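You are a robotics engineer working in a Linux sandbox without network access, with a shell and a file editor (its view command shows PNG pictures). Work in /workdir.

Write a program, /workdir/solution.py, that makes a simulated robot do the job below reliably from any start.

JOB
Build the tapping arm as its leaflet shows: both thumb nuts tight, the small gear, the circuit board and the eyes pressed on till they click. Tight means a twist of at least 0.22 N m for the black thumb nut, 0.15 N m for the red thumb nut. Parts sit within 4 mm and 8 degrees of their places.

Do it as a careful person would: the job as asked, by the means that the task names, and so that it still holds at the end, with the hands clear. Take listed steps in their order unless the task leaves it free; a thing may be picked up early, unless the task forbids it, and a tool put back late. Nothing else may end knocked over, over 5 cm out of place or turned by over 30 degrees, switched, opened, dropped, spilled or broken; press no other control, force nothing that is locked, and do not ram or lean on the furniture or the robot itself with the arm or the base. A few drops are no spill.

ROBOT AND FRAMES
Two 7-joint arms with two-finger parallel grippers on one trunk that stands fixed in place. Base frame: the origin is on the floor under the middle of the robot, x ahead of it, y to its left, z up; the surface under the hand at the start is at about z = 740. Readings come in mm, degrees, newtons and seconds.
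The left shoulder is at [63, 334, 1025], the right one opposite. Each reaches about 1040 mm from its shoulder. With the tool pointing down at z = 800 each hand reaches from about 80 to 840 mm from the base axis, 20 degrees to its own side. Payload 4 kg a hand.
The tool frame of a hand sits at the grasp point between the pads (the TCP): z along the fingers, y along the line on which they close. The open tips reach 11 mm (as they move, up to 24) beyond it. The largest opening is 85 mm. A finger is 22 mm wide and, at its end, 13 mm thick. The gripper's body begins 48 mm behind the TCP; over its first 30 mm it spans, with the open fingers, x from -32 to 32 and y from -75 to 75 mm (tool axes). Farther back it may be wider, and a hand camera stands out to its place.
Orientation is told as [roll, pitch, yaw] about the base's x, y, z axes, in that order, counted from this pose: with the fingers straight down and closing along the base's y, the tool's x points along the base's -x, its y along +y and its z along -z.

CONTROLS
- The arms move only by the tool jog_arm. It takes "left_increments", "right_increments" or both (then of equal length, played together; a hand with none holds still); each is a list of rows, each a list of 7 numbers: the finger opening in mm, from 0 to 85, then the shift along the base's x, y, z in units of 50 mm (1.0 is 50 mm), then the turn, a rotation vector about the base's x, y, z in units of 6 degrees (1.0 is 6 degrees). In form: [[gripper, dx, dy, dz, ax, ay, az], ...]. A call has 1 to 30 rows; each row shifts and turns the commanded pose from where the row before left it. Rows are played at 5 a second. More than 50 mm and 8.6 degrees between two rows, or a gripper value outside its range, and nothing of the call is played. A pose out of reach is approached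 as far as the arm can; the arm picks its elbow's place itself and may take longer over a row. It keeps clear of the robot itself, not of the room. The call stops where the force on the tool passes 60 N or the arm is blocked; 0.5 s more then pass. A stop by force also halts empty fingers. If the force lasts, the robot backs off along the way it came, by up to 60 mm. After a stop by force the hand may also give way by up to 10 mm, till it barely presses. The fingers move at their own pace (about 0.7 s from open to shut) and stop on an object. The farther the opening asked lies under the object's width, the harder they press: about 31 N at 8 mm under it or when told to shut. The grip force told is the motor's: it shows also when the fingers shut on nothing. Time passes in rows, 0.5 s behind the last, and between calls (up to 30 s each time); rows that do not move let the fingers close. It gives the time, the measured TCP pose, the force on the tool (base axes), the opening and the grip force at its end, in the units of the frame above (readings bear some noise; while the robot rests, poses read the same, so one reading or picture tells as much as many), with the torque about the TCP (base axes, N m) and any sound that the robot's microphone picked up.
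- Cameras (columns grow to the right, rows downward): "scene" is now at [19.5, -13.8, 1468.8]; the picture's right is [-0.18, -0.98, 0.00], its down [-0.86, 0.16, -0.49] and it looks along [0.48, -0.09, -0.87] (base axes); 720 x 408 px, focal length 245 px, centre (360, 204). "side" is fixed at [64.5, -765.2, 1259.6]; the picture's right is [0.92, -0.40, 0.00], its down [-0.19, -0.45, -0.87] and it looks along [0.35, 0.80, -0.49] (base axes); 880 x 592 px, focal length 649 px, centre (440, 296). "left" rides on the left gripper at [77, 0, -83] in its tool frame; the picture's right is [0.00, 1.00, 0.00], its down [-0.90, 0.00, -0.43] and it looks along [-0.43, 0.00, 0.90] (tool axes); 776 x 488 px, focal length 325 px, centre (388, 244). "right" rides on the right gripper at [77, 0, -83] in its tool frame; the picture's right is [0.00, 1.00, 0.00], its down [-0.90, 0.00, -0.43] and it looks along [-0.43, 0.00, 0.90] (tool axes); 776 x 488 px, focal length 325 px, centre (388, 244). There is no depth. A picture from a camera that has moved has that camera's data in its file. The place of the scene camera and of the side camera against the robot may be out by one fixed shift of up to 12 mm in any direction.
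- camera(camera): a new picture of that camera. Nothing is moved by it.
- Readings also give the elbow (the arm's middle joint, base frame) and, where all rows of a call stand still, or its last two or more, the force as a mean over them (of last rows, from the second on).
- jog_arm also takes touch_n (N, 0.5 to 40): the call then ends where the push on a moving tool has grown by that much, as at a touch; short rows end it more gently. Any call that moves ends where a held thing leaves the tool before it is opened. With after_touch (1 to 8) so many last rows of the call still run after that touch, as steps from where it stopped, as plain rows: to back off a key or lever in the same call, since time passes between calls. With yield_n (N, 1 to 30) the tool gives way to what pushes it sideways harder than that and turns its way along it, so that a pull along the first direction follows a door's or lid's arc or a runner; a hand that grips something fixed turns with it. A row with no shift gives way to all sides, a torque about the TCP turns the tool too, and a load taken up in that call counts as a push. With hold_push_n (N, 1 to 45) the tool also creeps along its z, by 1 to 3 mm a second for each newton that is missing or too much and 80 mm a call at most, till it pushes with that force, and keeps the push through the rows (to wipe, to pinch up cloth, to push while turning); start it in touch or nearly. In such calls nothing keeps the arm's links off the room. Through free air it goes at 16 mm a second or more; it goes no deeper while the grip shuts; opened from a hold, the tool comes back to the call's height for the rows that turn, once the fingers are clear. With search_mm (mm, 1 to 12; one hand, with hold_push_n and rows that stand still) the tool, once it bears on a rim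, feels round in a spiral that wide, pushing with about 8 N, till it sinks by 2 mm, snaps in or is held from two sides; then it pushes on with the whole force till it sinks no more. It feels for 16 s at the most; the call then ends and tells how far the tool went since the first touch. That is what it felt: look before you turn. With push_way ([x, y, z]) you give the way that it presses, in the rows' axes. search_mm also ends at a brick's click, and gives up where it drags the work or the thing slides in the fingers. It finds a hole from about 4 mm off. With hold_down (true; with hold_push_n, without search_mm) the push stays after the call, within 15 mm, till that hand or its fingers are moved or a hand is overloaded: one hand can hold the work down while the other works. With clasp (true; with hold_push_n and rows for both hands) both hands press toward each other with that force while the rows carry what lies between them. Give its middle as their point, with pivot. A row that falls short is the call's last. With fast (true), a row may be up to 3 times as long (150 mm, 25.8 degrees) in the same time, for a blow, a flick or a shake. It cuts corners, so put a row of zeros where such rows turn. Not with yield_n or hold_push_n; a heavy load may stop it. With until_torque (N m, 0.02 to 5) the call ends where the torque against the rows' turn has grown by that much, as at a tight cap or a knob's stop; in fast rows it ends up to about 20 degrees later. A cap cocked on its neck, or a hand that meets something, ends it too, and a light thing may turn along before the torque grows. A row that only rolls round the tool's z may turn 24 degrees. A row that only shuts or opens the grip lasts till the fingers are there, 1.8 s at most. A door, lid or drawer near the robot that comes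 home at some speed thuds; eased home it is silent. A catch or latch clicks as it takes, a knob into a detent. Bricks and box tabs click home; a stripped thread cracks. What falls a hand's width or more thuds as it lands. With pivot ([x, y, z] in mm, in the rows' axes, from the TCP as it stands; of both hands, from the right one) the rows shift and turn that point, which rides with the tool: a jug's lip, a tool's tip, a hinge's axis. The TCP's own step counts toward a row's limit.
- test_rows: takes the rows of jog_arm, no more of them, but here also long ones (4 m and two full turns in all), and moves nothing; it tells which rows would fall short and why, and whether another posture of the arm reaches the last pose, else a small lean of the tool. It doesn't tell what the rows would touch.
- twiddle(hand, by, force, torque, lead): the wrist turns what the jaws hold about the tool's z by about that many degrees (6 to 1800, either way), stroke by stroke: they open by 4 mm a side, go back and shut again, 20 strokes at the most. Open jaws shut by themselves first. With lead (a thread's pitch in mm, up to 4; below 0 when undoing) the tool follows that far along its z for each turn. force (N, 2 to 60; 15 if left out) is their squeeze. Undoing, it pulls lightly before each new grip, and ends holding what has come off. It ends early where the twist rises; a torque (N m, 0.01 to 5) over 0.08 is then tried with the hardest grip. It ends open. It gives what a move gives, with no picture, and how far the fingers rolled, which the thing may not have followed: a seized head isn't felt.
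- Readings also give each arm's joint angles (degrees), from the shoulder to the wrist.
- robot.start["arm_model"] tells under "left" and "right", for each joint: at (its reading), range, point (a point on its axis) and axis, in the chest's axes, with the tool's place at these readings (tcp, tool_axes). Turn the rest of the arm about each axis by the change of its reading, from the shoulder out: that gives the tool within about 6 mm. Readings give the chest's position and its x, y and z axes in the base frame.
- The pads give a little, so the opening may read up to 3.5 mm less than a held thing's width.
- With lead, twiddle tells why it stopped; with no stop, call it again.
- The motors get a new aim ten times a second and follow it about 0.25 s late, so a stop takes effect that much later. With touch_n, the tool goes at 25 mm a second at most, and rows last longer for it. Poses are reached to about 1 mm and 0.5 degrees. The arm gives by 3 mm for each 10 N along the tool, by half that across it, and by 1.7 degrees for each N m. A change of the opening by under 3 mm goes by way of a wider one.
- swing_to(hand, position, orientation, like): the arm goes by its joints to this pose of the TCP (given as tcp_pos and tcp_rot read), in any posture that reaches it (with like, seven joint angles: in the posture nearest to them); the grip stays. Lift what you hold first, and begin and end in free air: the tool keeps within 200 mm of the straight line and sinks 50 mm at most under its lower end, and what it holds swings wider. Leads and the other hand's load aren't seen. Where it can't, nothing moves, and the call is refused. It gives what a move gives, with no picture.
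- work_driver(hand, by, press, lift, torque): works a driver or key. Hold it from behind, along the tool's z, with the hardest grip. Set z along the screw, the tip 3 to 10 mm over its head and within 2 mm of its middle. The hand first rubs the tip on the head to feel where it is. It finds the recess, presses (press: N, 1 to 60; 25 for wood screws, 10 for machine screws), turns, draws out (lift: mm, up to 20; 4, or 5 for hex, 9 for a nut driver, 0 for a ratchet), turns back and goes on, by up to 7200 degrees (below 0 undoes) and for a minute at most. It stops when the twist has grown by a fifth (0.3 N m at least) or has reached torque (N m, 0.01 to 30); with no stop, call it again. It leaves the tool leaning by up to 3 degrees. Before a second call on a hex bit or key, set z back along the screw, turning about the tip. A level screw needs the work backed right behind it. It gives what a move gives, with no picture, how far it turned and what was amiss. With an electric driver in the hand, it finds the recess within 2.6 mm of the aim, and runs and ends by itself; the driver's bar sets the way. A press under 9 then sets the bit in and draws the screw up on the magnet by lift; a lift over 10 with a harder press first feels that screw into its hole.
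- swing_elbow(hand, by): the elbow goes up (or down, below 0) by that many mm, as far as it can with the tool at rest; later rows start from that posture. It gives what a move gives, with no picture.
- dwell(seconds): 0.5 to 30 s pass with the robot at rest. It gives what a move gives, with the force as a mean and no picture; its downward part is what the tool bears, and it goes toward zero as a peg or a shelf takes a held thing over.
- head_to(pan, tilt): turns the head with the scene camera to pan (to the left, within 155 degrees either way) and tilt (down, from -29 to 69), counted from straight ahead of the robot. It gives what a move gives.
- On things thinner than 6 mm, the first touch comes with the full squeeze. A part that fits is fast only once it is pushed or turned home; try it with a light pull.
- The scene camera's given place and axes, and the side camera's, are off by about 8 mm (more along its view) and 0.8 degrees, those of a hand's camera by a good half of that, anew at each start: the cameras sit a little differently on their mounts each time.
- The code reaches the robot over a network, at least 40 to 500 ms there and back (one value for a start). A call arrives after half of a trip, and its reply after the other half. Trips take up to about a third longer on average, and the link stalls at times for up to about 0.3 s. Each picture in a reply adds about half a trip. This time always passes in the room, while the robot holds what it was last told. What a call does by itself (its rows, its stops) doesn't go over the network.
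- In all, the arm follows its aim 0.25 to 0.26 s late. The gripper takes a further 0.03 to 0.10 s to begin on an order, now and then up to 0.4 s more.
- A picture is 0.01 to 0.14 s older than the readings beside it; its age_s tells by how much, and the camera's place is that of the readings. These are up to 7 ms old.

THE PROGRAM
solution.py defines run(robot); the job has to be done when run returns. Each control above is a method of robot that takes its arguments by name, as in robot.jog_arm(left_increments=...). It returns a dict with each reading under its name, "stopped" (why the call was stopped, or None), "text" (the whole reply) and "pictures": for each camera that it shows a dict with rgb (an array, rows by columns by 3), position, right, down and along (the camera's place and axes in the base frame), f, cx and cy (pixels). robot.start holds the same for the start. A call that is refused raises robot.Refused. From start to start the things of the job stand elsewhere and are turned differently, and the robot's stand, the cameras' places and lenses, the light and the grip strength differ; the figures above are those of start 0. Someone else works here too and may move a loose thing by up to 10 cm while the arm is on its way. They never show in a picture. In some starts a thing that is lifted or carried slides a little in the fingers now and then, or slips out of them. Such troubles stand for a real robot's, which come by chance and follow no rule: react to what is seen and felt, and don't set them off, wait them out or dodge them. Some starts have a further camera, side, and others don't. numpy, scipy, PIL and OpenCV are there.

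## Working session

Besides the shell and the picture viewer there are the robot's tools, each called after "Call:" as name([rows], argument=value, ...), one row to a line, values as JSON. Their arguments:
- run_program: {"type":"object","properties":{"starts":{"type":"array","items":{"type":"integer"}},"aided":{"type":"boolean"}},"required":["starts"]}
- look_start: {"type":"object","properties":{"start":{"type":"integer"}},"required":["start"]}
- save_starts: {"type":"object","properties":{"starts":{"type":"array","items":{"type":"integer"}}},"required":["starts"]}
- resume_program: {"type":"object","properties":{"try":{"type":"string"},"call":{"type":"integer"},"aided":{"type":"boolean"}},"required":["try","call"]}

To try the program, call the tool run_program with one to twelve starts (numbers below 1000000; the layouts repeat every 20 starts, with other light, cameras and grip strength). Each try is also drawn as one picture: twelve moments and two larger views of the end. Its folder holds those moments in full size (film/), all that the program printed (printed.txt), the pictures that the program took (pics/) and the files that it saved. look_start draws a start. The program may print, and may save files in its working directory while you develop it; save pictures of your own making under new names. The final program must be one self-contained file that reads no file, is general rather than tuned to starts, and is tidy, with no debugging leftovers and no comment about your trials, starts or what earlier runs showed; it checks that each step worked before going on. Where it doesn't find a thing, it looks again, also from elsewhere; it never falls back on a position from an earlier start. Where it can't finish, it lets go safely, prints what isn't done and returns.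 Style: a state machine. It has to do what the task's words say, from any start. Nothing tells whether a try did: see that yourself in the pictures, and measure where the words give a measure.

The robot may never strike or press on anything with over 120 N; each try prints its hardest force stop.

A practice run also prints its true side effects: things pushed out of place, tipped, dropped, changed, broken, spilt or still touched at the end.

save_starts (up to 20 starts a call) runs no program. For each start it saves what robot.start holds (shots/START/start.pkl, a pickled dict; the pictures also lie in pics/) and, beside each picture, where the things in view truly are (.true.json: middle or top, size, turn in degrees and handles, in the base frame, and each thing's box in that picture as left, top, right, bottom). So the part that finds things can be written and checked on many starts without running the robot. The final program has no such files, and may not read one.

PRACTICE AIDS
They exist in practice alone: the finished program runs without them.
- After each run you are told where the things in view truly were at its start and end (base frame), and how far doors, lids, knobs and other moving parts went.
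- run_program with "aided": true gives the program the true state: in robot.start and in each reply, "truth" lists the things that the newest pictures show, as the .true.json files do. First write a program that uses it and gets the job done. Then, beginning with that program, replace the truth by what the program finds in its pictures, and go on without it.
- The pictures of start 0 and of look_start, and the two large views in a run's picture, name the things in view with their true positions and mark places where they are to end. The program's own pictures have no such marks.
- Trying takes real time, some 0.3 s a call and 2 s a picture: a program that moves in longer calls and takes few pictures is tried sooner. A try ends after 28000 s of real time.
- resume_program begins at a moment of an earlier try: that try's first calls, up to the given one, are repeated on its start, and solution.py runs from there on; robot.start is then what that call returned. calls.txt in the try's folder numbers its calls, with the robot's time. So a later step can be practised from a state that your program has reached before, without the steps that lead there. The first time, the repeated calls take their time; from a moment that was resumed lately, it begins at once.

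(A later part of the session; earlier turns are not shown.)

```bash
cd /workdir && cat src/50_view.py; cat dev/t57.py dev/x31.py dev/r.py
```

```text
# --------------------------------------------------------------------------
# Pictures, and fitting shapes to their edges
# --------------------------------------------------------------------------

CAMERA_ON_TOOL = pose(LENS, [[0, -0.9028, -0.43], [1, 0, 0], [0, -0.43, 0.9028]])


class Camera:
    """What is known of one camera: how it is off on its mount, and how wood looks in it."""

    def __init__(self, name):
        self.name, self.mount, self.wood = name, pose(), None


class View:
    """One picture. A hand's camera is placed from the `tool` pose; `opening` is that of its jaws."""

    def __init__(self, camera, picture, tool=None, opening=None):
        self.camera, self.rgb = camera, np.asarray(picture["rgb"])
        axes = np.array([picture[key] for key in ("right", "down", "along")], float).T
        position = picture["position"] if tool is None else apply(tool, LENS)
        self.given = pose(position, Rotation.from_matrix(axes).as_matrix())
        self.focal, self.centre = float(picture["f"]), np.float32([picture["cx"], picture["cy"]]) - 0.5
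        self.size = np.array(self.rgb.shape[1::-1])
        self.open = np.full(self.rgb.shape[:2], 255, np.uint8)
        if tool is not None:
            knuckles = [((-20, 20), (s * (opening / 2 - 5), s * 60), (-70, tip_reach(opening) - 50)) for s in (-1, 1)]
            for limits in finger_boxes(opening) + knuckles:
                corners = apply(inverse(CAMERA_ON_TOOL), list(itertools.product(*limits)))
                corners[:, 2] = np.maximum(corners[:, 2], 5)
                fill(self.open, self.pixels(apply(inverse(camera.mount), corners)), 0)

    @property
    def pose(self):
        return self.given @ self.camera.mount

    @property
    def eye(self):
        return self.pose[:3, 3]

    def slopes(self):
        soft = cv2.GaussianBlur(np.sqrt(self.rgb + np.float32(6)) * 20, (0, 0), 0.6)
        return [cv2.Scharr(soft, -1, 1 - k, k).astype(np.int16) for k in (0, 1)]

    def colours(self):
        free = cv2.erode(self.open, np.ones((5, 5)))
        return {name: (like * free).astype(np.uint8) for name, like in likenesses(self.rgb, self.camera.wood)}

    def pixels(self, local):
        scale = self.focal / np.maximum(local[..., 2], 1.0)
        return np.stack([local[..., k] * scale + self.centre[k] for k in (0, 1)], -1)

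    def project(self, points):
        return self.pixels(apply(inverse(self.pose), points))

    def on_level(self, pixels, z):
        """Where the rays through the pixels meet the height z."""
        pixels = np.asarray(pixels, float)
        rays = np.concatenate([(pixels - self.centre) / self.focal, np.ones_like(pixels[..., :1])], -1)
        rays = rays @ self.pose[:3, :3].T
        return self.eye + rays * (z - self.eye[2]) / np.minimum(rays[..., 2:], -1e-3)

    def shows(self, pixels, border=4):
        """Which pixels lie in the picture and beside the fingers."""
        cell = np.clip(np.rint(pixels), 0, self.size - 1).astype(int)
        inside = ((pixels > border) & (pixels < self.size - 1 - border)).all(-1)
        return inside & (self.open[cell[..., 1], cell[..., 0]] > 0)

    def nearest_edges(self, pixels, normals, reach):
        """How far along each normal the best edge lies, and how clear it is (0 to 1)."""
        steps = np.arange(-reach - 0.5, reach + 0.51, 0.5)
        grid = (pixels[:, None] + normals[:, None] * steps[:, None]).astype(np.float32)
        slope = sum(cv2.remap(self.slopes[k], grid, None, cv2.INTER_CUBIC) * normals[:, k, None, None]
                    for k in (0, 1))
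        slope = np.linalg.norm(slope, axis=2) / 32
        before, at, after = slope[:, :-2], slope[:, 1:-1], slope[:, 2:]
        merit = at * np.exp(-(steps[1:-1] / reach) ** 2) * ((at >= before) & (at >= after))
        best = np.arange(len(pixels)), merit.argmax(1)
        bend = np.minimum((before - 2 * at + after)[best], -1e-6)
        offset = steps[1:-1][best[1]] + 0.25 * np.clip((before - after)[best] / bend, -2, 2)
        return offset, np.clip((at[best] - 1.5) / 5, 0, 1) * (merit[best] > 0)


def fill(image, pixels, value):
    hull = cv2.convexHull(np.rint(np.clip(pixels, -3000, 3000) * 16).astype(np.int32))
    cv2.fillConvexPoly(image, hull, value, shift=4)


def visible_edges(view, shape, T, others):
    """Points on the shape's edges (its own frame) that the view shows, and their tangents."""
    eye = apply(inverse(T), view.eye)
    points, tangents, beside = shape.edges(eye)
    keep = view.shows(view.project(apply(T, points)))
    keep &= np.linalg.norm(np.cross(unit(points - eye), tangents), axis=1) > 0.3
    keep[keep] = ~shape.hides(beside[keep], eye) & ~hidden(apply(T, beside[keep]), view.eye, others)
    return points[keep], tangents[keep]


def edge_terms(view, points, tangents, T, reach):
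    """Offsets and weights of edge points, and how the offsets change with the shape's
    pose and with the camera's mount."""
    to_camera = inverse(view.pose) @ T
    local = apply(to_camera, points)
    pixels = view.pixels(local)
    normals = unit(view.pixels(apply(to_camera, points + 0.1 * tangents)) - pixels)[:, ::-1] * [1, -1]
    offsets, clear = view.nearest_edges(pixels, normals, reach)
    by_point = np.c_[normals, -(normals * local[:, :2]).sum(1) / local[:, 2]] * view.focal / local[:, 2:]
    by_body = by_point @ to_camera[:3, :3]
    rates = np.c_[by_body, np.radians(np.cross(points, by_body)), -by_point, -np.radians(np.cross(local, by_point))]
    return offsets, clear / (1 + (offsets / (0.35 * reach)) ** 2) ** 2, rates


@dataclasses.dataclass
class Fit:
    """A fitted pose, and the share and the number of the edge points that were found there."""

    pose: np.ndarray
    support: float
    count: float


def nudges(**spans):
    """All combinations of the values given for the coordinates x, y, z, roll, pitch and yaw."""
    return np.array(list(itertools.product(*(spans.get(key, [0.0]) for key in ("x", "y", "z", "roll", "pitch", "yaw")))))


def fit_edges(views, shape, start, freedom, others=(), axes=np.eye(4), trials=nudges(),
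              reaches=(4, 3, 3, 2, 2, 1.5, 1.5), mount_freedom=(0,) * 6):
    """Moves the shape till its edges lie on those in the views, and keeps the best of the trials.
    `freedom` tells how far it may be off in the six coordinates of `axes`, a frame on the shape.
    With `mount_freedom` the camera is adjusted too."""
    sigma, back = np.r_[freedom, mount_freedom], inverse(axes)
    prior = np.diag(1 / np.maximum(sigma, 1e-4) ** 2)
    edges = [(view, *visible_edges(view, shape, start, others)) for view in views]
    edges = [(view, apply(back, p), t @ axes[:3, :3]) for view, p, t in edges if len(p) > 8]
    camera, best = views[0].camera, Fit(start, 0.0, 0.0)
    for trial in trials if edges else ():
        T, moved = nudged(start @ axes, trial), np.r_[trial, np.zeros(6)]
        for reach in reaches:
            offsets, weights, rates = map(np.concatenate, zip(*(edge_terms(*seen, T, reach) for seen in edges)))
            normal = rates.T * weights @ rates + prior
            step = np.linalg.solve(normal, rates.T @ (weights * offsets) - prior @ moved) * (sigma > 0)
            T, moved = nudged(T, step[:6]), moved + step
            if step[6:].any():
                camera.mount = nudged(camera.mount, step[6:])
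        if weights.mean() > best.support:
            best = Fit(T @ back, weights.mean(), weights.sum())
    return best
__name__='x'; exec(open('dev/t54.py').read())
j,v,d=view('021_start39',[c for c in calls('021_start39') if 626<c<=631][0]); part=j.part; tool=d['tool'][j.grasp.side]; grip=j.grasp.grip
print([t for t in d['truth'] if 'forearm' in t['name']], j.grasp.pick, grip.__dict__)
pinch=tool @ pose((0, 0, tip_reach(grip.width) - 8)); ims=[]; best=None
for slide in(0,4.5,7):
  for pitch in(-20,-15,-10,-5,0,5,10,15,20):
    T=pinch@pose(axes=turn([0,pitch,0]))@inverse(pinch)@shifted(part.pose,(0,0,-slide))
    f=fit_edges([v],part.shape,T,(1,.3,1,.5,3,1),(),inverse(T)@pinch,nudges(x=(0,-2,2)))
    print('%.2f/%3.0f'%(f.support,f.count),end=' ')
    if best is None or f.count>best.count: best=f
  print()
print(err('forearm',best.pose)); sheet([full(v,[(part.shape,part.pose,())]),full(v,[(part.shape,best.pose,())])],2,'dev/t.png')
# emulated slips: the jaws open for a moment while a part is carried
_P=float(__import__('os').environ.get('P',0.22)); _D=dict(rng=None,grasp=None,phase=None,count=0)
_call2=Link.call
def _c2(self,control,**k):
    j=_L['job']; D=_D
    if D['rng'] is None: D['rng']=np.random.default_rng(int(abs(sum(self.readings['left_tcp_pos'])+sum(self.readings['right_joint angles']))*10)+SEED)
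    rng=D['rng']
    if control=='jog_arm' and j.held is not None and j.grasp is not None:
        if D['grasp'] is not j.grasp:
            D['grasp']=j.grasp; D['phase']=None
            if D['count']<4 and rng.random()<_P and not j.part.askew: D['phase']=rng.choice(['carry','carry','carry','align','lower']); D['skip']=rng.uniform(0,1)
        key=f'{j.arm.side}_increments'
        if D['phase']==_L['state'] and key in k and not k.get('hold_push_n') and k[key][0][0]==0:
            rows=k[key]; far=np.linalg.norm((j.arm.stance-j.target())[:2])
            if D['phase']!='carry' or len(rows)<30 or rng.random()<0.5:
                n=int(len(rows)*D['skip']); wide=min(85,j.arm.width+9); D['phase']=None; D['count']+=1
                if D['phase']=='lower': n=min(n,4)
                rest={a:b for a,b in k.items() if a!=key}
                r=_call2(self,control,**{key:rows[:n]},**rest) if n else {}
                if r.get('stopped'): return r
                _call2(self,control,**{key:[[wide,0,0,0,0,0,0]]*2})
                r=dict(_call2(self,control,**{key:[[wide,0,0,.6,0,0,0]]})) if 0 else {}
                r=dict(_call2(self,control,**{key:[[0,0,0,0,0,0,0]]*2}))
                if j.arm.width>2: print('    > EMU caught again'); return r
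                print(f"EMU drop {j.part.name} in {_L['state']} h{apply(j.arm.tool@j.held,j.part.shape.middle)[2]-TABLE:.0f} d{np.linalg.norm((j.arm.stance-j.target())[:2]):.0f}")
                r['stopped']='the held thing left the tool'; return r
    return _call2(self,control,**k)
Link.call=_c2
SEED=1
import sys; sys.path.insert(0,'dev')
from world import *
exec(src(99)); exec(open('dev/hook.py').read().split('_call=Link.call')[0]); exec('def _snap'+open('dev/hook.py').read().split('def _snap')[1].split('_fit=fit_edges')[0])
class FakeRobot:
    start={f'{s}_width':85 for s in SIDES}
    class Refused(Exception): pass
def job(run,call):
    j=Job(FakeRobot()); n,d=load(f'runs/{run}/s{call:03d}.pkl'); _restore(j,d); return j
def view(run,call):
    d=load(f'runs/{run}/v{call:03d}.pkl'); j=Job(FakeRobot()); _restore(j,d['snap']); _L['truth']=d['truth']
    return j,View(j.cameras[d['side']],d['pic'],d['tool'].get(d['side']),d['width'].get(d['side'])),d
def calls(run): return sorted(int(os.path.basename(f)[1:-4]) for f in glob.glob(f'runs/{run}/v*.pkl'))
exec('def draw'+open('dev/v.py').read().split('def draw')[1])
def tpose(name,near=None):
    c=[t for t in _L['truth'] if _N.get(t['name'])==name and 'centre' in t]
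    if not c: return None
    t=min(c,key=lambda t:0 if near is None else np.linalg.norm(near[:3,3]-t['centre'])); sh=BASE if name=='base' else KINDS[name].shape
    return pose(t['centre'],yaw=t.get('yaw',0))@pose(-sh.middle)
def full(v,items,scale=1.0):
    im=cv2.resize(gam(v.rgb,.7),None,fx=scale,fy=scale,interpolation=cv2.INTER_CUBIC)
    for shape,T,others in items:
        p,t=visible_edges(v,shape,T,others)
        if not len(p): continue
        o,w,_=edge_terms(v,p,t,T,1.5)
        for q,k in zip(v.project(apply(T,p)),w): cv2.circle(im,tuple(np.round(((q+.5)*scale-.5)*16).astype(int)),12,(0,255,255) if k>.4 else (255,0,0),-1,cv2.LINE_AA,4)
    return im
err=_err; L=_L; N=_N
```

```bash
cd /workdir && cat src/35_plan.py; grep -h "thread_through" runs/02[01]_*/log.txt | head -24
```

```text
# --------------------------------------------------------------------------
# Choosing a hand and a grasp
# --------------------------------------------------------------------------

LEANS = (0, 8, -8, 16, -16, 24, -24, 32, 40)
PLAY_AT_PICK, PLAY_AT_PLACE = 12.0, 8.0
HOVER, ABOVE_ENTRY = 55.0, 16.0
CRAMP = {0: np.inf, 1.5: 6.0, 3: 2.5, 5: 1.2, 8: 0.6, 12: 0.25, 20: 0.0}


@dataclasses.dataclass
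class Grasp:
    cost: float
    side: str
    grip: Grip
    pick: np.ndarray
    place: np.ndarray
    play: float = PLAY_AT_PICK

    @property
    def opening(self):
        return min(85.0, self.grip.width + self.play)


def grip_stance(grip, T, yaw, lean):
    """The stance in which the jaws hold the upright part at T."""
    a = math.radians(lean)
    pinch = apply(T, [*grip.point, grip.floor + 11 * abs(math.sin(a)) + 12 * math.cos(a)])
    offset = tool_axes([0, 0, 0, yaw, lean]) @ [0, 0, 12 - tip_reach(grip.width)]
    return np.r_[pinch + offset + apply(pose(yaw=yaw), (grip.aside, 0, 0)), yaw, lean]


def stance_costs(side, stances, relief, opening):
    """How hard each stance is for the arm, and how cramped for the hand."""
    cost = strain(side, stances) + strain(side, stances + 28 * UP)
    easy = np.isfinite(cost)
    if easy.any():
        cost[easy] += [CRAMP[margin] for margin in relief.clearance(stances[easy], opening)]
    return cost


def grip_options(side, kind, grip, T, lean, relief, play):
    """Stances for this grip, and what each costs."""
    yaws = np.arange(0, 360, 15) if grip.across is None else grip.across + np.array([-90, 90])
    stances = unwound(side, [grip_stance(grip, T, yaw_of(T) + yaw, lean) for yaw in yaws])
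    cost = stance_costs(side, stances, relief, grip.width + play)
    if kind.period and lean:
        points, on_finger = hand_points(round(grip.width))
        for k in np.flatnonzero(np.isfinite(cost)):
            if kind.shape.distance(apply(inverse(T) @ tool_pose(stances[k]), points[~on_finger])).min() < 5:
                cost[k] = np.inf
    return stances, cost


class Planner:
    """Plans how one part gets to its seat. Grasps like those that have failed count as dearer."""

    def __init__(self, part, relief, seat):
        self.part, self.kind, self.relief, self.seat = part, part.kind, relief, seat
        self.known = {}

    def options(self, side, grip, T, lean, play):
        key = side, grip, T.tobytes(), lean, play
            self.known[key] = grip_options(side, self.kind, grip, T, lean, self.relief, play)

    def grasps(self, source, target):
        """The ways to carry the part from `source` to `target`, the best first."""
        fitting, found = target is self.seat, []
        grips = [(rank, grip) for rank, grip in enumerate(self.kind.grips) if grip.firm or not fitting]
        leans = (0,) if fitting and self.part.step.thread else LEANS
        for side, (rank, grip), lean in itertools.product(SIDES, grips, leans):
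            picks, pick_cost = self.options(side, grip, source, lean, PLAY_AT_PICK)
            pick_cost = pick_cost + strain(side, picks + HOVER * UP) / 4
            if not np.isfinite(pick_cost).any():
                continue
            places, place_cost = self.options(side, grip, target, lean, PLAY_AT_PLACE)
            for failed in self.part.failures:
                if failed.side == side and failed.grip is grip:
                    pick_cost = pick_cost + 0.5 + (np.abs(picks - failed.pick)[:, 3:].max(1) < 20)
            cost = pick_cost[:, None] + place_cost + np.abs(picks[:, None, 3] - places[:, 3]) / 400
            if self.kind.period == 360:
                cost[~np.eye(len(cost), dtype=bool)] = np.inf
            cost += abs(lean) / 10 + 0.5 * rank + max(0, -SIDES[side] * source[1, 3]) / 120
            for i, j in zip(*np.unravel_index(np.argsort(cost, None)[:3], cost.shape)):
                if np.isfinite(cost[i, j]):
                    found.append(Grasp(cost[i, j], side, grip, picks[i], places[j]))
        return sorted(found, key=lambda grasp: grasp.cost)

    def best(self, source, target):
        """The best of them for which there is a clear route, or None."""
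        rise = (self.part.step.entry if target is self.seat else 0) + ABOVE_ENTRY
        for grasp in self.grasps(source, target)[:12]:
            load = apply(inverse(tool_pose(grasp.pick)) @ source, self.kind.shape.bulk)
            if find_route(grasp.side, grasp.pick, grasp.place + rise * UP, self.relief, grasp.grip.width, load):
                return grasp
        return None

    def free_spots(self, bench, radius, count):
        """Places on the open bench where the part can be set down to be taken anew."""
        spots = []
        grid = apply(bench, [(x, y, 0) for x in np.arange(radius + 15, 330, 15) for y in range(-820, -40, 15)])
        for margin in (radius + 35, radius + 20, radius + 8):
            free = grid[self.relief.heights(grid, margin) == 0]
            far = sum(np.linalg.norm(free - T[:3, 3], axis=1) for T in (self.seat, self.part.pose))
            for point in free[np.argsort(far + 2 * np.abs(free[:, 0] - 480))]:
                if len(spots) < count and all(np.linalg.norm(point - spot) > 60 for spot in spots):
                    spots.append(point)
        return spots

    def plan(self, bench):
        """The next grasp, and the spot to which it takes the part (None for its seat)."""
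        direct = self.best(self.part.pose, self.seat)
        lowest, plan = direct.cost - 3 if direct else np.inf, (direct, None)
        points = self.free_spots(bench, self.kind.shape.radius, 6) if lowest > 5 and not self.part.socket else ()
        for point, turn_ in itertools.product(points, range(0, self.kind.period or 90, 90)):
            spot = pose(point, yaw=yaw_of(self.seat) + turn_)
            first = self.best(self.part.pose, spot)
            second = first and first.cost < lowest and self.best(spot, self.seat)
            if second and max(first.cost, second.cost + 2) < lowest:
                lowest, plan = max(first.cost, second.cost + 2), (first, spot)
        return plan


def centred(held, grip):
    """A part's pose in the tool frame, once the closing jaws have drawn it to their middle."""
    pinch = np.r_[grip.point, grip.floor]
    if grip.across is not None:
        across = held[:3, :3] @ pose(yaw=grip.across)[:3, 0]
        askew = np.degrees(np.cross(across, [0, np.sign(across[1]), 0]))
        held = held @ pose(pinch, turn(askew @ held[:3, :3])) @ pose(-pinch)
    return shifted(held, (0, -apply(held, pinch)[1], 0))


def delivery(kind, held, goal, near_yaw):
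    """The stance, with about that yaw, in which the held part comes to stand at the goal."""
    angle = near_yaw - stance_of(goal @ inverse(held), near_yaw)[3]
    if kind.period:
        angle = kind.period * round(angle / kind.period)
    stance = stance_of(goal @ pose(yaw=angle) @ inverse(held), near_yaw)
    stance[:3] += goal[:3, 3] - (tool_pose(stance) @ held)[:3, 3]
    return stance


def best_delivery(grasp, kind, held, goal, relief):
    """The best of all such stances for the part as it now sits in the jaws, or None."""
    yaws = grasp.place[3] + np.arange(0, 360, kind.period or 15)
    stances = unwound(grasp.side, [delivery(kind, held, goal, yaw) for yaw in yaws])
    cost = stance_costs(grasp.side, stances + 1.5 * UP, relief, grasp.grip.width + PLAY_AT_PLACE - 2)
    cost += np.abs(stances[:, 3] - grasp.place[3]) / 30
    return stances[cost.argmin()] if np.isfinite(cost.min()) else None


# --------------------------------------------------------------------------
# Getting hold of a part that lies askew, and setting it right
# --------------------------------------------------------------------------

WIDE_LEANS = np.arange(-32, 57, 8)


def pinches(shape, T):
    """Where level jaws can pinch the part at T: the grip, the hand's yaw, and what that costs."""
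    points, bearings = apply(T, shape.bulk), np.degrees(np.arctan2(T[1, :3], T[0, :3]))
    for solid in (solid for solid in shape.solids if solid.half.min() > 2.9):
        yaws = bearings[2] + np.arange(0, 360, 22.5) if solid.round else bearings[:, None] + [0, 90, 180, 270]
        for yaw in np.unique(np.round(yaws / 3) * 3 % 360):
            axes = pose(yaw=yaw)[:3, :3]
            way = axes[:, 1] @ T[:3, :3]
            square = np.abs([*np.repeat(np.hypot(*way[:2]), 2), way[2]] if solid.round else way)
            slant, across = math.degrees(math.acos(min(square.max(), 1))), math.degrees(math.atan2(way[1], way[0]))
            across = None if square.argmax() == 2 else across if solid.round else 90 * round(across / 90)
            offsets = [np.linspace(5 - half, half - 5, 5 if half > 30 else 3) if share < square.max() and half > 10 else [0]
                       for share, half in zip(square, solid.half)]
            for offset in itertools.product(*offsets) if slant < 46 else ():
                local = (points - apply(T, solid.centre + offset)) @ axes
                ends = np.percentile(local[(np.abs(local[:, 0]) < 9) & (local[:, 2] > -6), 1], (0, 100))
                width, point = np.ptp(ends), solid.centre + offset + way * ends.mean()
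                if width < min(2 * solid.half[square.argmax()] + 10, 72):
                    cost = (slant / 20) ** 2 + slant / 20 + np.linalg.norm(point - shape.surface[0].mean(0)) / 30 + 8 / width
                    yield Grip(width, point[2], across, point[:2], firm=False), yaw, cost


class Rescuer(Planner):
    """Plans how a part that lies anyhow gets to a free spot, as upright as can be. The tapper
    cannot stand there: it goes straight to its seat, or is laid down in a handier way."""

    def tilts(self, up):
        """How far the part is from upright, by the upward share of its axis."""
        return np.degrees(np.arccos(np.clip(np.abs(up) if self.kind.two_sided else up, -1, 1)))

    def drawback(self, tilt):
        """The cost of letting go at that tilt: the part falls upright, on its side, or on its back."""
        if self.part.name == "tapper":
            return np.abs(tilt - 87) / 6 + 6
        return np.interp(tilt, (0, 25, 60, 92, 115, 180), (0, 2, 6, 7, 16, 20))

    def picks(self, relief, play):
        """Grasps still without a place, the most promising first. `relief` holds the part too."""
        T, found = self.part.pose, []
        lean, bite, aside = np.array(list(itertools.product(WIDE_LEANS, (10, 6, 3), (0, 7, -7))), float).T
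        for (grip, yaw, hold), side in itertools.product(pinches(self.kind.shape, T), SIDES):
            stances = np.c_[np.tile([*apply(T, (*grip.point, grip.floor)), yaw], (len(lean), 1)), lean]
            back = np.c_[aside, 0 * aside, tip_reach(grip.width) - bite]
            stances[:, :3] -= (tool_axes(stances) @ back[..., None])[..., 0]
            stances, up = unwound(side, stances), T[:3, 2] @ pose(yaw=yaw)[:3, :3]
            cost = hold + stance_costs(side, stances, relief, grip.width + play - 1)
            cost += np.abs(lean) / 40 + (10 - bite) ** 2 / 40 + np.abs(aside) / 12
            for failed in self.part.failures:
                cost += 2 * (np.abs(stances - failed.pick).max(1) < 20)
            turns = np.radians(WIDE_LEANS - lean[:, None])
            hope = np.interp(self.tilts(up[2] * np.cos(turns) - up[0] * np.sin(turns)).min(1), (0, 92, 115, 180), (0, 8, 16, 20))
            best = cost.reshape(len(WIDE_LEANS), -1).argmin(1) + np.flatnonzero((bite == 10) & (aside == 0))
            found += [(cost[k] + hope[k], Grasp(cost[k], side, grip, stances[k], stances[k], play))
                      for k in best if np.isfinite(cost[k])]
        return [grasp for _, grasp in sorted(found, key=lambda option: option[0])]

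    def put_down(self, grasp, held, points):
        """The grasp with the best stance in which to let go of the part over one of the points."""
        choices = itertools.product(points, (0, 5, 11), range(0, 360, 30), range(-40, 65, 4))
        stances = np.array([(*point[:2], TABLE + drop, yaw, lean) for point, drop, yaw, lean in choices], float)
        axes, cost = tool_axes(stances), (stances[:, 2] - TABLE) / 6 + np.abs(stances[:, 4]) / 60
        corners, up = apply(held, self.kind.shape.corners) @ axes.transpose(0, 2, 1), axes @ held[:3, 2]
        stances[:, :3] -= np.c_[corners[..., :2].mean(1), corners[..., 2].min(1)]
        stances, tilt = unwound(grasp.side, stances), self.tilts(up[:, 2])
        cost += self.drawback(tilt) + (tilt > 25) * (1 + up[:, 0])
        cost += np.abs(stances[:, 3] - grasp.pick[3]) / 200 + strain(grasp.side, stances)
        for some in np.array_split(np.argsort(cost), 12):
            cost[some] += stance_costs(grasp.side, stances[some], self.relief, grasp.grip.width + PLAY_AT_PICK)
            if np.isfinite(cost[some].min()):
                break
        best = some[cost[some].argmin()]
        return dataclasses.replace(grasp, cost=grasp.cost + cost[best], place=stances[best])

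    def plans(self, bench, relief):
        """Grasps, the best first, each with its spot (None for the seat) and its route there."""
        shape, found = self.kind.shape, []
        points = self.free_spots(bench, np.linalg.norm(shape.high - shape.low) / 2 + 15, 4)
        for grasp in (self.picks(relief, PLAY_AT_PICK) or self.picks(relief, 6))[:80]:
            held = centred(inverse(tool_pose(grasp.pick)) @ self.part.pose, grasp.grip)
            if self.part.name == "tapper" and grasp.grip.floor > 70 and abs(held[1, 2]) < 0.02:
                place = best_delivery(grasp, self.kind, held, self.seat, self.relief)
                if place is not None and -41 < place[4] < 57:
                    found.append((dataclasses.replace(grasp, cost=grasp.cost + abs(place[4]) / 30, place=place), held, None))
            if sum(spot is not None for *_, spot in found) < 12 and points:
                grasp = self.put_down(grasp, held, points)
                found += [(grasp, held, tool_pose(grasp.place) @ held)] if np.isfinite(grasp.cost) else []
        for grasp, held, spot in sorted(found, key=lambda plan: plan[0].cost):
            goal = grasp.place + (ABOVE_ENTRY + (self.part.step.entry if spot is None else 0)) * UP
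            route = find_route(grasp.side, grasp.pick, goal, self.relief, grasp.grip.width, apply(held, shape.bulk))
            if route:
                yield grasp, spot, route + [grasp.place]


# --------------------------------------------------------------------------
# Choosing where to look from
# --------------------------------------------------------------------------

LENS = np.array([77.0, 0, -83])
SIGHT = unit([-0.3, 0, 0.95])


def viewpoints(side, target, distance, relief, screens, aside=0.0, eyes=()):
    """Stances from which the hand's camera sees the target from that far, the best first. The target
    lies `aside` from the picture's middle, and is seen from other sides than from those `eyes`."""
    stances = np.array([(0, 0, 0, yaw, lean) for yaw in range(0, 360, 20)
                        for lean in (-30, -18, -6, 6, 18, 30, 42)], float)
    axes = tool_axes(stances)
    sight = distance * SIGHT + [0, aside, 0]
    stances[:, :3] = target - axes @ (LENS + sight)
    stances = unwound(side, stances)
    cost = strain(side, stances) + np.abs(stances[:, 4] - 10) / 25
    for eye in eyes:
        cost += 5 * np.exp(-2.3 * np.linalg.norm(unit(target - eye) - axes @ unit(sight), axis=1))
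    easy = np.isfinite(cost) & ~hidden(target - axes @ sight, target, screens, 15)
    easy[easy] = relief.clearance(stances[easy], 85, margins=(20,)) > 0
    return stances[easy][np.argsort(cost[easy])]
310 thread_through gap -1.0 F[ 0.3 -0.4  0. ]  
322 thread_through gap -5.9 F[-1.  -0.1 -0.7]  
318 thread_through gap -1.5 F[ 0.2 -1.1  0.3]  
323 thread_through gap -1.0 F[-0.2  1.   0.5]  
311 thread_through gap -0.7 F[0.1 0.  1.3]  
345 thread_through gap -1.2 F[ 0.7  0.1 -0.7]  
316 thread_through gap -0.2 F[-0.3 -0.4  1.2]  
317 thread_through gap -1.4 F[0.1 0.6 0.4]  
325 thread_through gap -1.0 F[-0.3 -0.2  0.7]  
312 thread_through gap -0.9 F[0.5 0.3 0.8]  
332 thread_through gap -0.5 F[-0.1  0.1  0.4]  
416 thread_through gap -0.8 F[1.4 0.2 0.9]  
586 thread_through gap 1.5 F[ 0.  -0.3  0. ]  
695 thread_through gap -0.8 F[-0.1 -0.6  0.6]  
909 thread_through gap 4.6 F[ 0.6 -0.8  0.7]  
927 thread_through gap -1.6 F[-0.2  0.1  0.1]  
1026 thread_through gap 4.9 F[-1.2  0.4  0.7]  
1037 thread_through gap 1.6 F[0.8 0.1 0.5]  
346 thread_through gap -1.6 F[ 1.6  1.8 -0.6]  
309 thread_through gap -0.8 F[-0.4 -0.5  0.4]  
```

```bash
cd /workdir && cat src/30_space.py; cat dev/t54.py | head -30; cat dev/par.sh
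```

```text
# --------------------------------------------------------------------------
# Where a hand can be. A stance is (x, y, z, yaw, lean): the fingers close along
# a level line and lean about it.
# --------------------------------------------------------------------------

SIDES = {"left": 1, "right": -1}
UPPER_ARM, LOWER_ARM, HAND_LENGTH = 421.0, 314.0, 309.5
MARGINS = (1.5, 3, 5, 8, 12, 20)
UP = np.array([0, 0, 1.0, 0, 0])


def tool_axes(stances):
    stances = np.asarray(stances, float)
    turns = Rotation.from_euler("yz", stances[..., [4, 3]], degrees=True)
    return turns.as_matrix() * [-1, 1, -1]


def tool_pose(stance):
    return pose(stance[:3], tool_axes(stance))


def stance_of(tool, near_yaw):
    yaw = near_yaw + wrap(math.degrees(math.atan2(-tool[0, 1], tool[1, 1])) - near_yaw)
    return np.r_[tool[:3, 3], yaw, math.degrees(math.atan2(tool[2, 0], -tool[2, 2]))]


def tip_reach(opening):
    """How far the finger tips stand beyond the TCP."""
    return math.sqrt(57.0 ** 2 - (opening / 2 - 5.7) ** 2) - 32.65


def skin(xs, ys, zs, step):
    axes = [np.linspace(a, b, max(2, math.ceil((b - a) / step) + 1)) for a, b in (xs, ys, zs)]
    grid = np.stack(np.meshgrid(*axes), -1).reshape(-1, 3)
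    return grid[((grid == grid.min(0)) | (grid == grid.max(0))).any(1)]


def finger_boxes(opening):
    reach, half = tip_reach(opening), opening / 2
    one = [((-11, 11), (half, half + 14), (reach - 38, reach)),
           ((-20, 20), (half + 2, half + 30), (reach - 60, reach - 36)),
           ((-14, 14), (max(half + 30, 45), max(half + 34, 72)), (-80, -18))]
    return one + [(xs, (-ys[1], -ys[0]), zs) for xs, ys, zs in one]


HAND_BOXES = [((-32, 32), (-45, 45), (-80, -48)), ((-60, -35), (-30, 30), (-105, -70)),
              ((55, 105), (-20, 20), (-108, -62)), ((30, 85), (-47, 47), (-150, -122))]
WRIST = np.vstack([np.c_[circle(46), np.full(64, z)][::3] for z in range(-80, -370, -20)])


@functools.lru_cache(None)
def hand_points(opening):
    """Points on the hand (tool frame), and which of them are on the finger ends."""
    boxes = finger_boxes(opening)
    points = np.vstack([skin(*b, 4 if k % 3 == 0 else 7) for k, b in enumerate(boxes)]
                       + [skin(*b, 9) for b in HAND_BOXES] + [WRIST])
    return points, points[:, 2] > tip_reach(opening) - 35


def points_at(stances, opening, load):
    """The like in the base frame for each stance, with the points of what the hand holds."""
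    local, on_finger = hand_points(round(opening))
    if load is not None:
        local, on_finger = np.vstack([local, load]), np.r_[on_finger, np.zeros(len(load), bool)]
    return local @ tool_axes(stances).transpose(0, 2, 1) + stances[:, None, :3], on_finger


def shoulder_of(side):
    return np.array([60.0, 330.0 * SIDES[side], 1025.0])


def wrist_from_shoulder(side, stances):
    stances = np.asarray(stances, float)
    return stances[..., :3] - HAND_LENGTH * tool_axes(stances)[..., 2] - shoulder_of(side)


def twist_of(side, stances):
    """Roll of the last joint with the elbow up; its stops lie near 0 and 360."""
    way = wrist_from_shoulder(side, stances)
    return np.asarray(stances)[..., 3] - np.degrees(np.arctan2(way[..., 1], way[..., 0]))


def unwound(side, stances):
    """The same stances, with the yaw counted so that it lies between the stops."""
    stances = np.array(stances, float)
    stances[..., 3] -= 360 * (twist_of(side, stances) // 360)
    return stances


def strain(side, stances, slack=0.0):
    """0 for easy stances, more toward the arm's limits, infinite beyond them."""
    way = wrist_from_shoulder(side, stances)
    span, spare = np.linalg.norm(way, axis=-1), 180 - np.abs(twist_of(side, stances) - 180)
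    cost = (np.clip((330 - span) / 75, 0, None) ** 2 + np.clip((span - 670) / 55, 0, None) ** 2
            + np.clip((45 - spare) / 35, 0, None) ** 2)
    possible = (span > 257 - slack) & (span < 730 + slack / 3) & (spare > 18 - 2 * slack) & (way[..., 0] > 40)
    return np.where(possible, cost, np.inf)


class Relief:
    """The heights of all that stands on and round the bench, a cell to the mm."""

    CORNER, SIZE = np.array([-100, -1000]), np.array([1400, 2000])

    def __init__(self, bodies):
        corners = [apply(T, solid.corners) for shape, T in bodies for solid in shape.solids]
        self.patches = sorted(((c[:, 2].max(), c[:, :2]) for c in corners), key=lambda patch: patch[0])
        self.grown = {}

    def heights(self, points, margin):
        """The highest thing within `margin` of each point, seen from above."""
        if margin not in self.grown:
            cells = np.zeros(self.SIZE[::-1], np.uint16)
            for top, outline in self.patches:
                wide = (outline[:, None] + margin * circle(1.0)).reshape(-1, 2) - self.CORNER
                cv2.fillConvexPoly(cells, cv2.convexHull(np.rint(wide).astype(np.int32)), int(top * 10))
            self.grown[margin] = cells
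        cell = np.clip((points[..., :2] - self.CORNER + 0.5).astype(int), 0, self.SIZE - 1)
        return self.grown[margin][cell[..., 1], cell[..., 0]] / 10

    def clearance(self, stances, opening, load=None, margins=MARGINS):
        """For each stance the widest of the margins that hand and load keep."""
        stances = np.atleast_2d(stances)
        points, on_finger = points_at(stances, opening, load)
        widest = np.zeros(len(stances))
        open_ = np.flatnonzero((points[..., 2] - np.where(on_finger, 0.5, 6)).min(1) > TABLE)
        for margin in margins:
            gap = np.where(on_finger, 0.5, min(margin, 10))
            open_ = open_[(points[open_, :, 2] - gap > self.heights(points[open_], margin)).all(1)]
            widest[open_] = margin
        return widest


def between(a, b, step=15.0):
    count = math.ceil(max(np.linalg.norm((b - a)[:3]), 1.8 * abs(b[3] - a[3]), 3 * abs(b[4] - a[4])) / step)
    return np.linspace(a, b, count + 2)


def at_height(stance, z):
    return np.r_[stance[:2], z, stance[3:]]


def kept_low(stances, relief, opening, load):
    """The same way, but with the load no higher above what is under it than is safe."""
    points, _ = points_at(stances, opening, load)
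    room = (points[..., 2] - np.maximum(relief.heights(points, 20), TABLE)).min(1) - 16
    z, steps = stances[:, 2] - np.r_[np.maximum(room[:-1], 0), 0], np.arange(len(stances))
    z = np.minimum(stances[:, 2], (z - 24 * np.abs(steps[:, None] - steps)).max(1))
    return np.c_[stances[:, :2], z, stances[:, 3:]]


def find_route(side, start, goal, relief, opening, load=None):
    """Stances up, across and down to the goal that keep clear of everything, or None."""
    middle = (start + goal) / 2
    nearer = shoulder_of(side)[0] + 260
    bends = [[]] + [[np.r_[middle[0] - back, middle[1:]]] for back in (70, 140, -70)]
    bends += [[np.r_[max(nearer, s[0] - back), s[1:]] for s in (start, goal)] for back in (100, 200)]
    bends += [[np.r_[start[:3], goal[3:]]], [np.r_[goal[:3], start[3:]]]]
    bends += [[np.r_[x, s[1:]], np.r_[x, s[1:3], goal[3:]], np.r_[x, goal[1:]]]
              for s in (start, middle) for x in (nearer + 40, nearer + 140, nearer + 260)]
    floor = min(start[2], goal[2])
    slack = next((s for s in (5, 10, 20) if np.isfinite(strain(side, start, s - 2))), 40)
    options = [(rise + 45 * k ** 0.5, floor + rise, bend) for k, bend in enumerate(bends)
               for rise in (0, 20, 40, 65, 90, 120, 160, 220, 290)]
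    for margin in (20, 8, 3):
        for _, z, bend in sorted(options, key=lambda option: option[0]):
            legs = [at_height(start, max(z, start[2])), *(at_height(b, z) for b in bend),
                    at_height(goal, max(z, goal[2]))]
            stances = np.vstack([legs[:1]] + [between(a, b)[1:] for a, b in zip(legs, legs[1:])])
            if not np.isfinite(strain(side, stances, slack)).all():
                continue
            if all(relief.clearance(part, opening, load, (margin,)).all() for part in (stances[::4], stances)):
                low = None if load is None else kept_low(stances, relief, opening, load)
                return [*(low if low is not None and np.isfinite(strain(side, low, slack)).all() else legs), goal]
    return None
exec(open('dev/r.py').read())
def views_between(j,run,a,b):
    vs=[]
    for c in calls(run):
        if a<c<=b:
            x=load(f"runs/{run}/v{c:03d}.pkl"); vs.append(View(j.cameras[x['side']],x['pic'],x['tool'][x['side']],x['width'][x['side']])); _L['truth']=x['truth']
    return vs
def states(run): return [(int(os.path.basename(f)[1:-4]),load(f)[0]) for f in sorted(glob.glob(f'runs/{run}/s*.pkl'),key=lambda f:int(os.path.basename(f)[1:-4]))]
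if __name__=='__main__':
  for run,a,b in(('021_start41',300,328),('021_start41',342,367),('021_start41',421,447)):
    j=job(run,b); P=j.place; part=j.part; vs=views_between(j,run,a,b)[-3:]; T=part.pose; shape=part.shape; others=P.screens(T)
    relief, middle = Relief(P.things(T)), apply(T, shape.middle)
    flat = pose((*middle[:2], TABLE), yaw=yaw_of(T)) @ pose(-shape.middle * [1, 1, 0])
    ground = np.maximum(relief.heights(apply(flat, shape.bulk), 0), TABLE)
    print(part.name,middle,ground.max(),[fit_edges(vs, shape, s, f, others, pose(shape.middle)).support for s, f in ((T, (1, 1, 1, 3, 3, 3)), (flat, ON_A_LEVEL))])
#!/bin/bash
# par.sh script a b : two halves in parallel
python $1 $2 > /tmp/h0.txt 2>&1 &
python $1 $3 > /tmp/h1.txt 2>&1; wait; cat /tmp/h0.txt /tmp/h1.txt | sort -n | sed 's/  */ /g'
```

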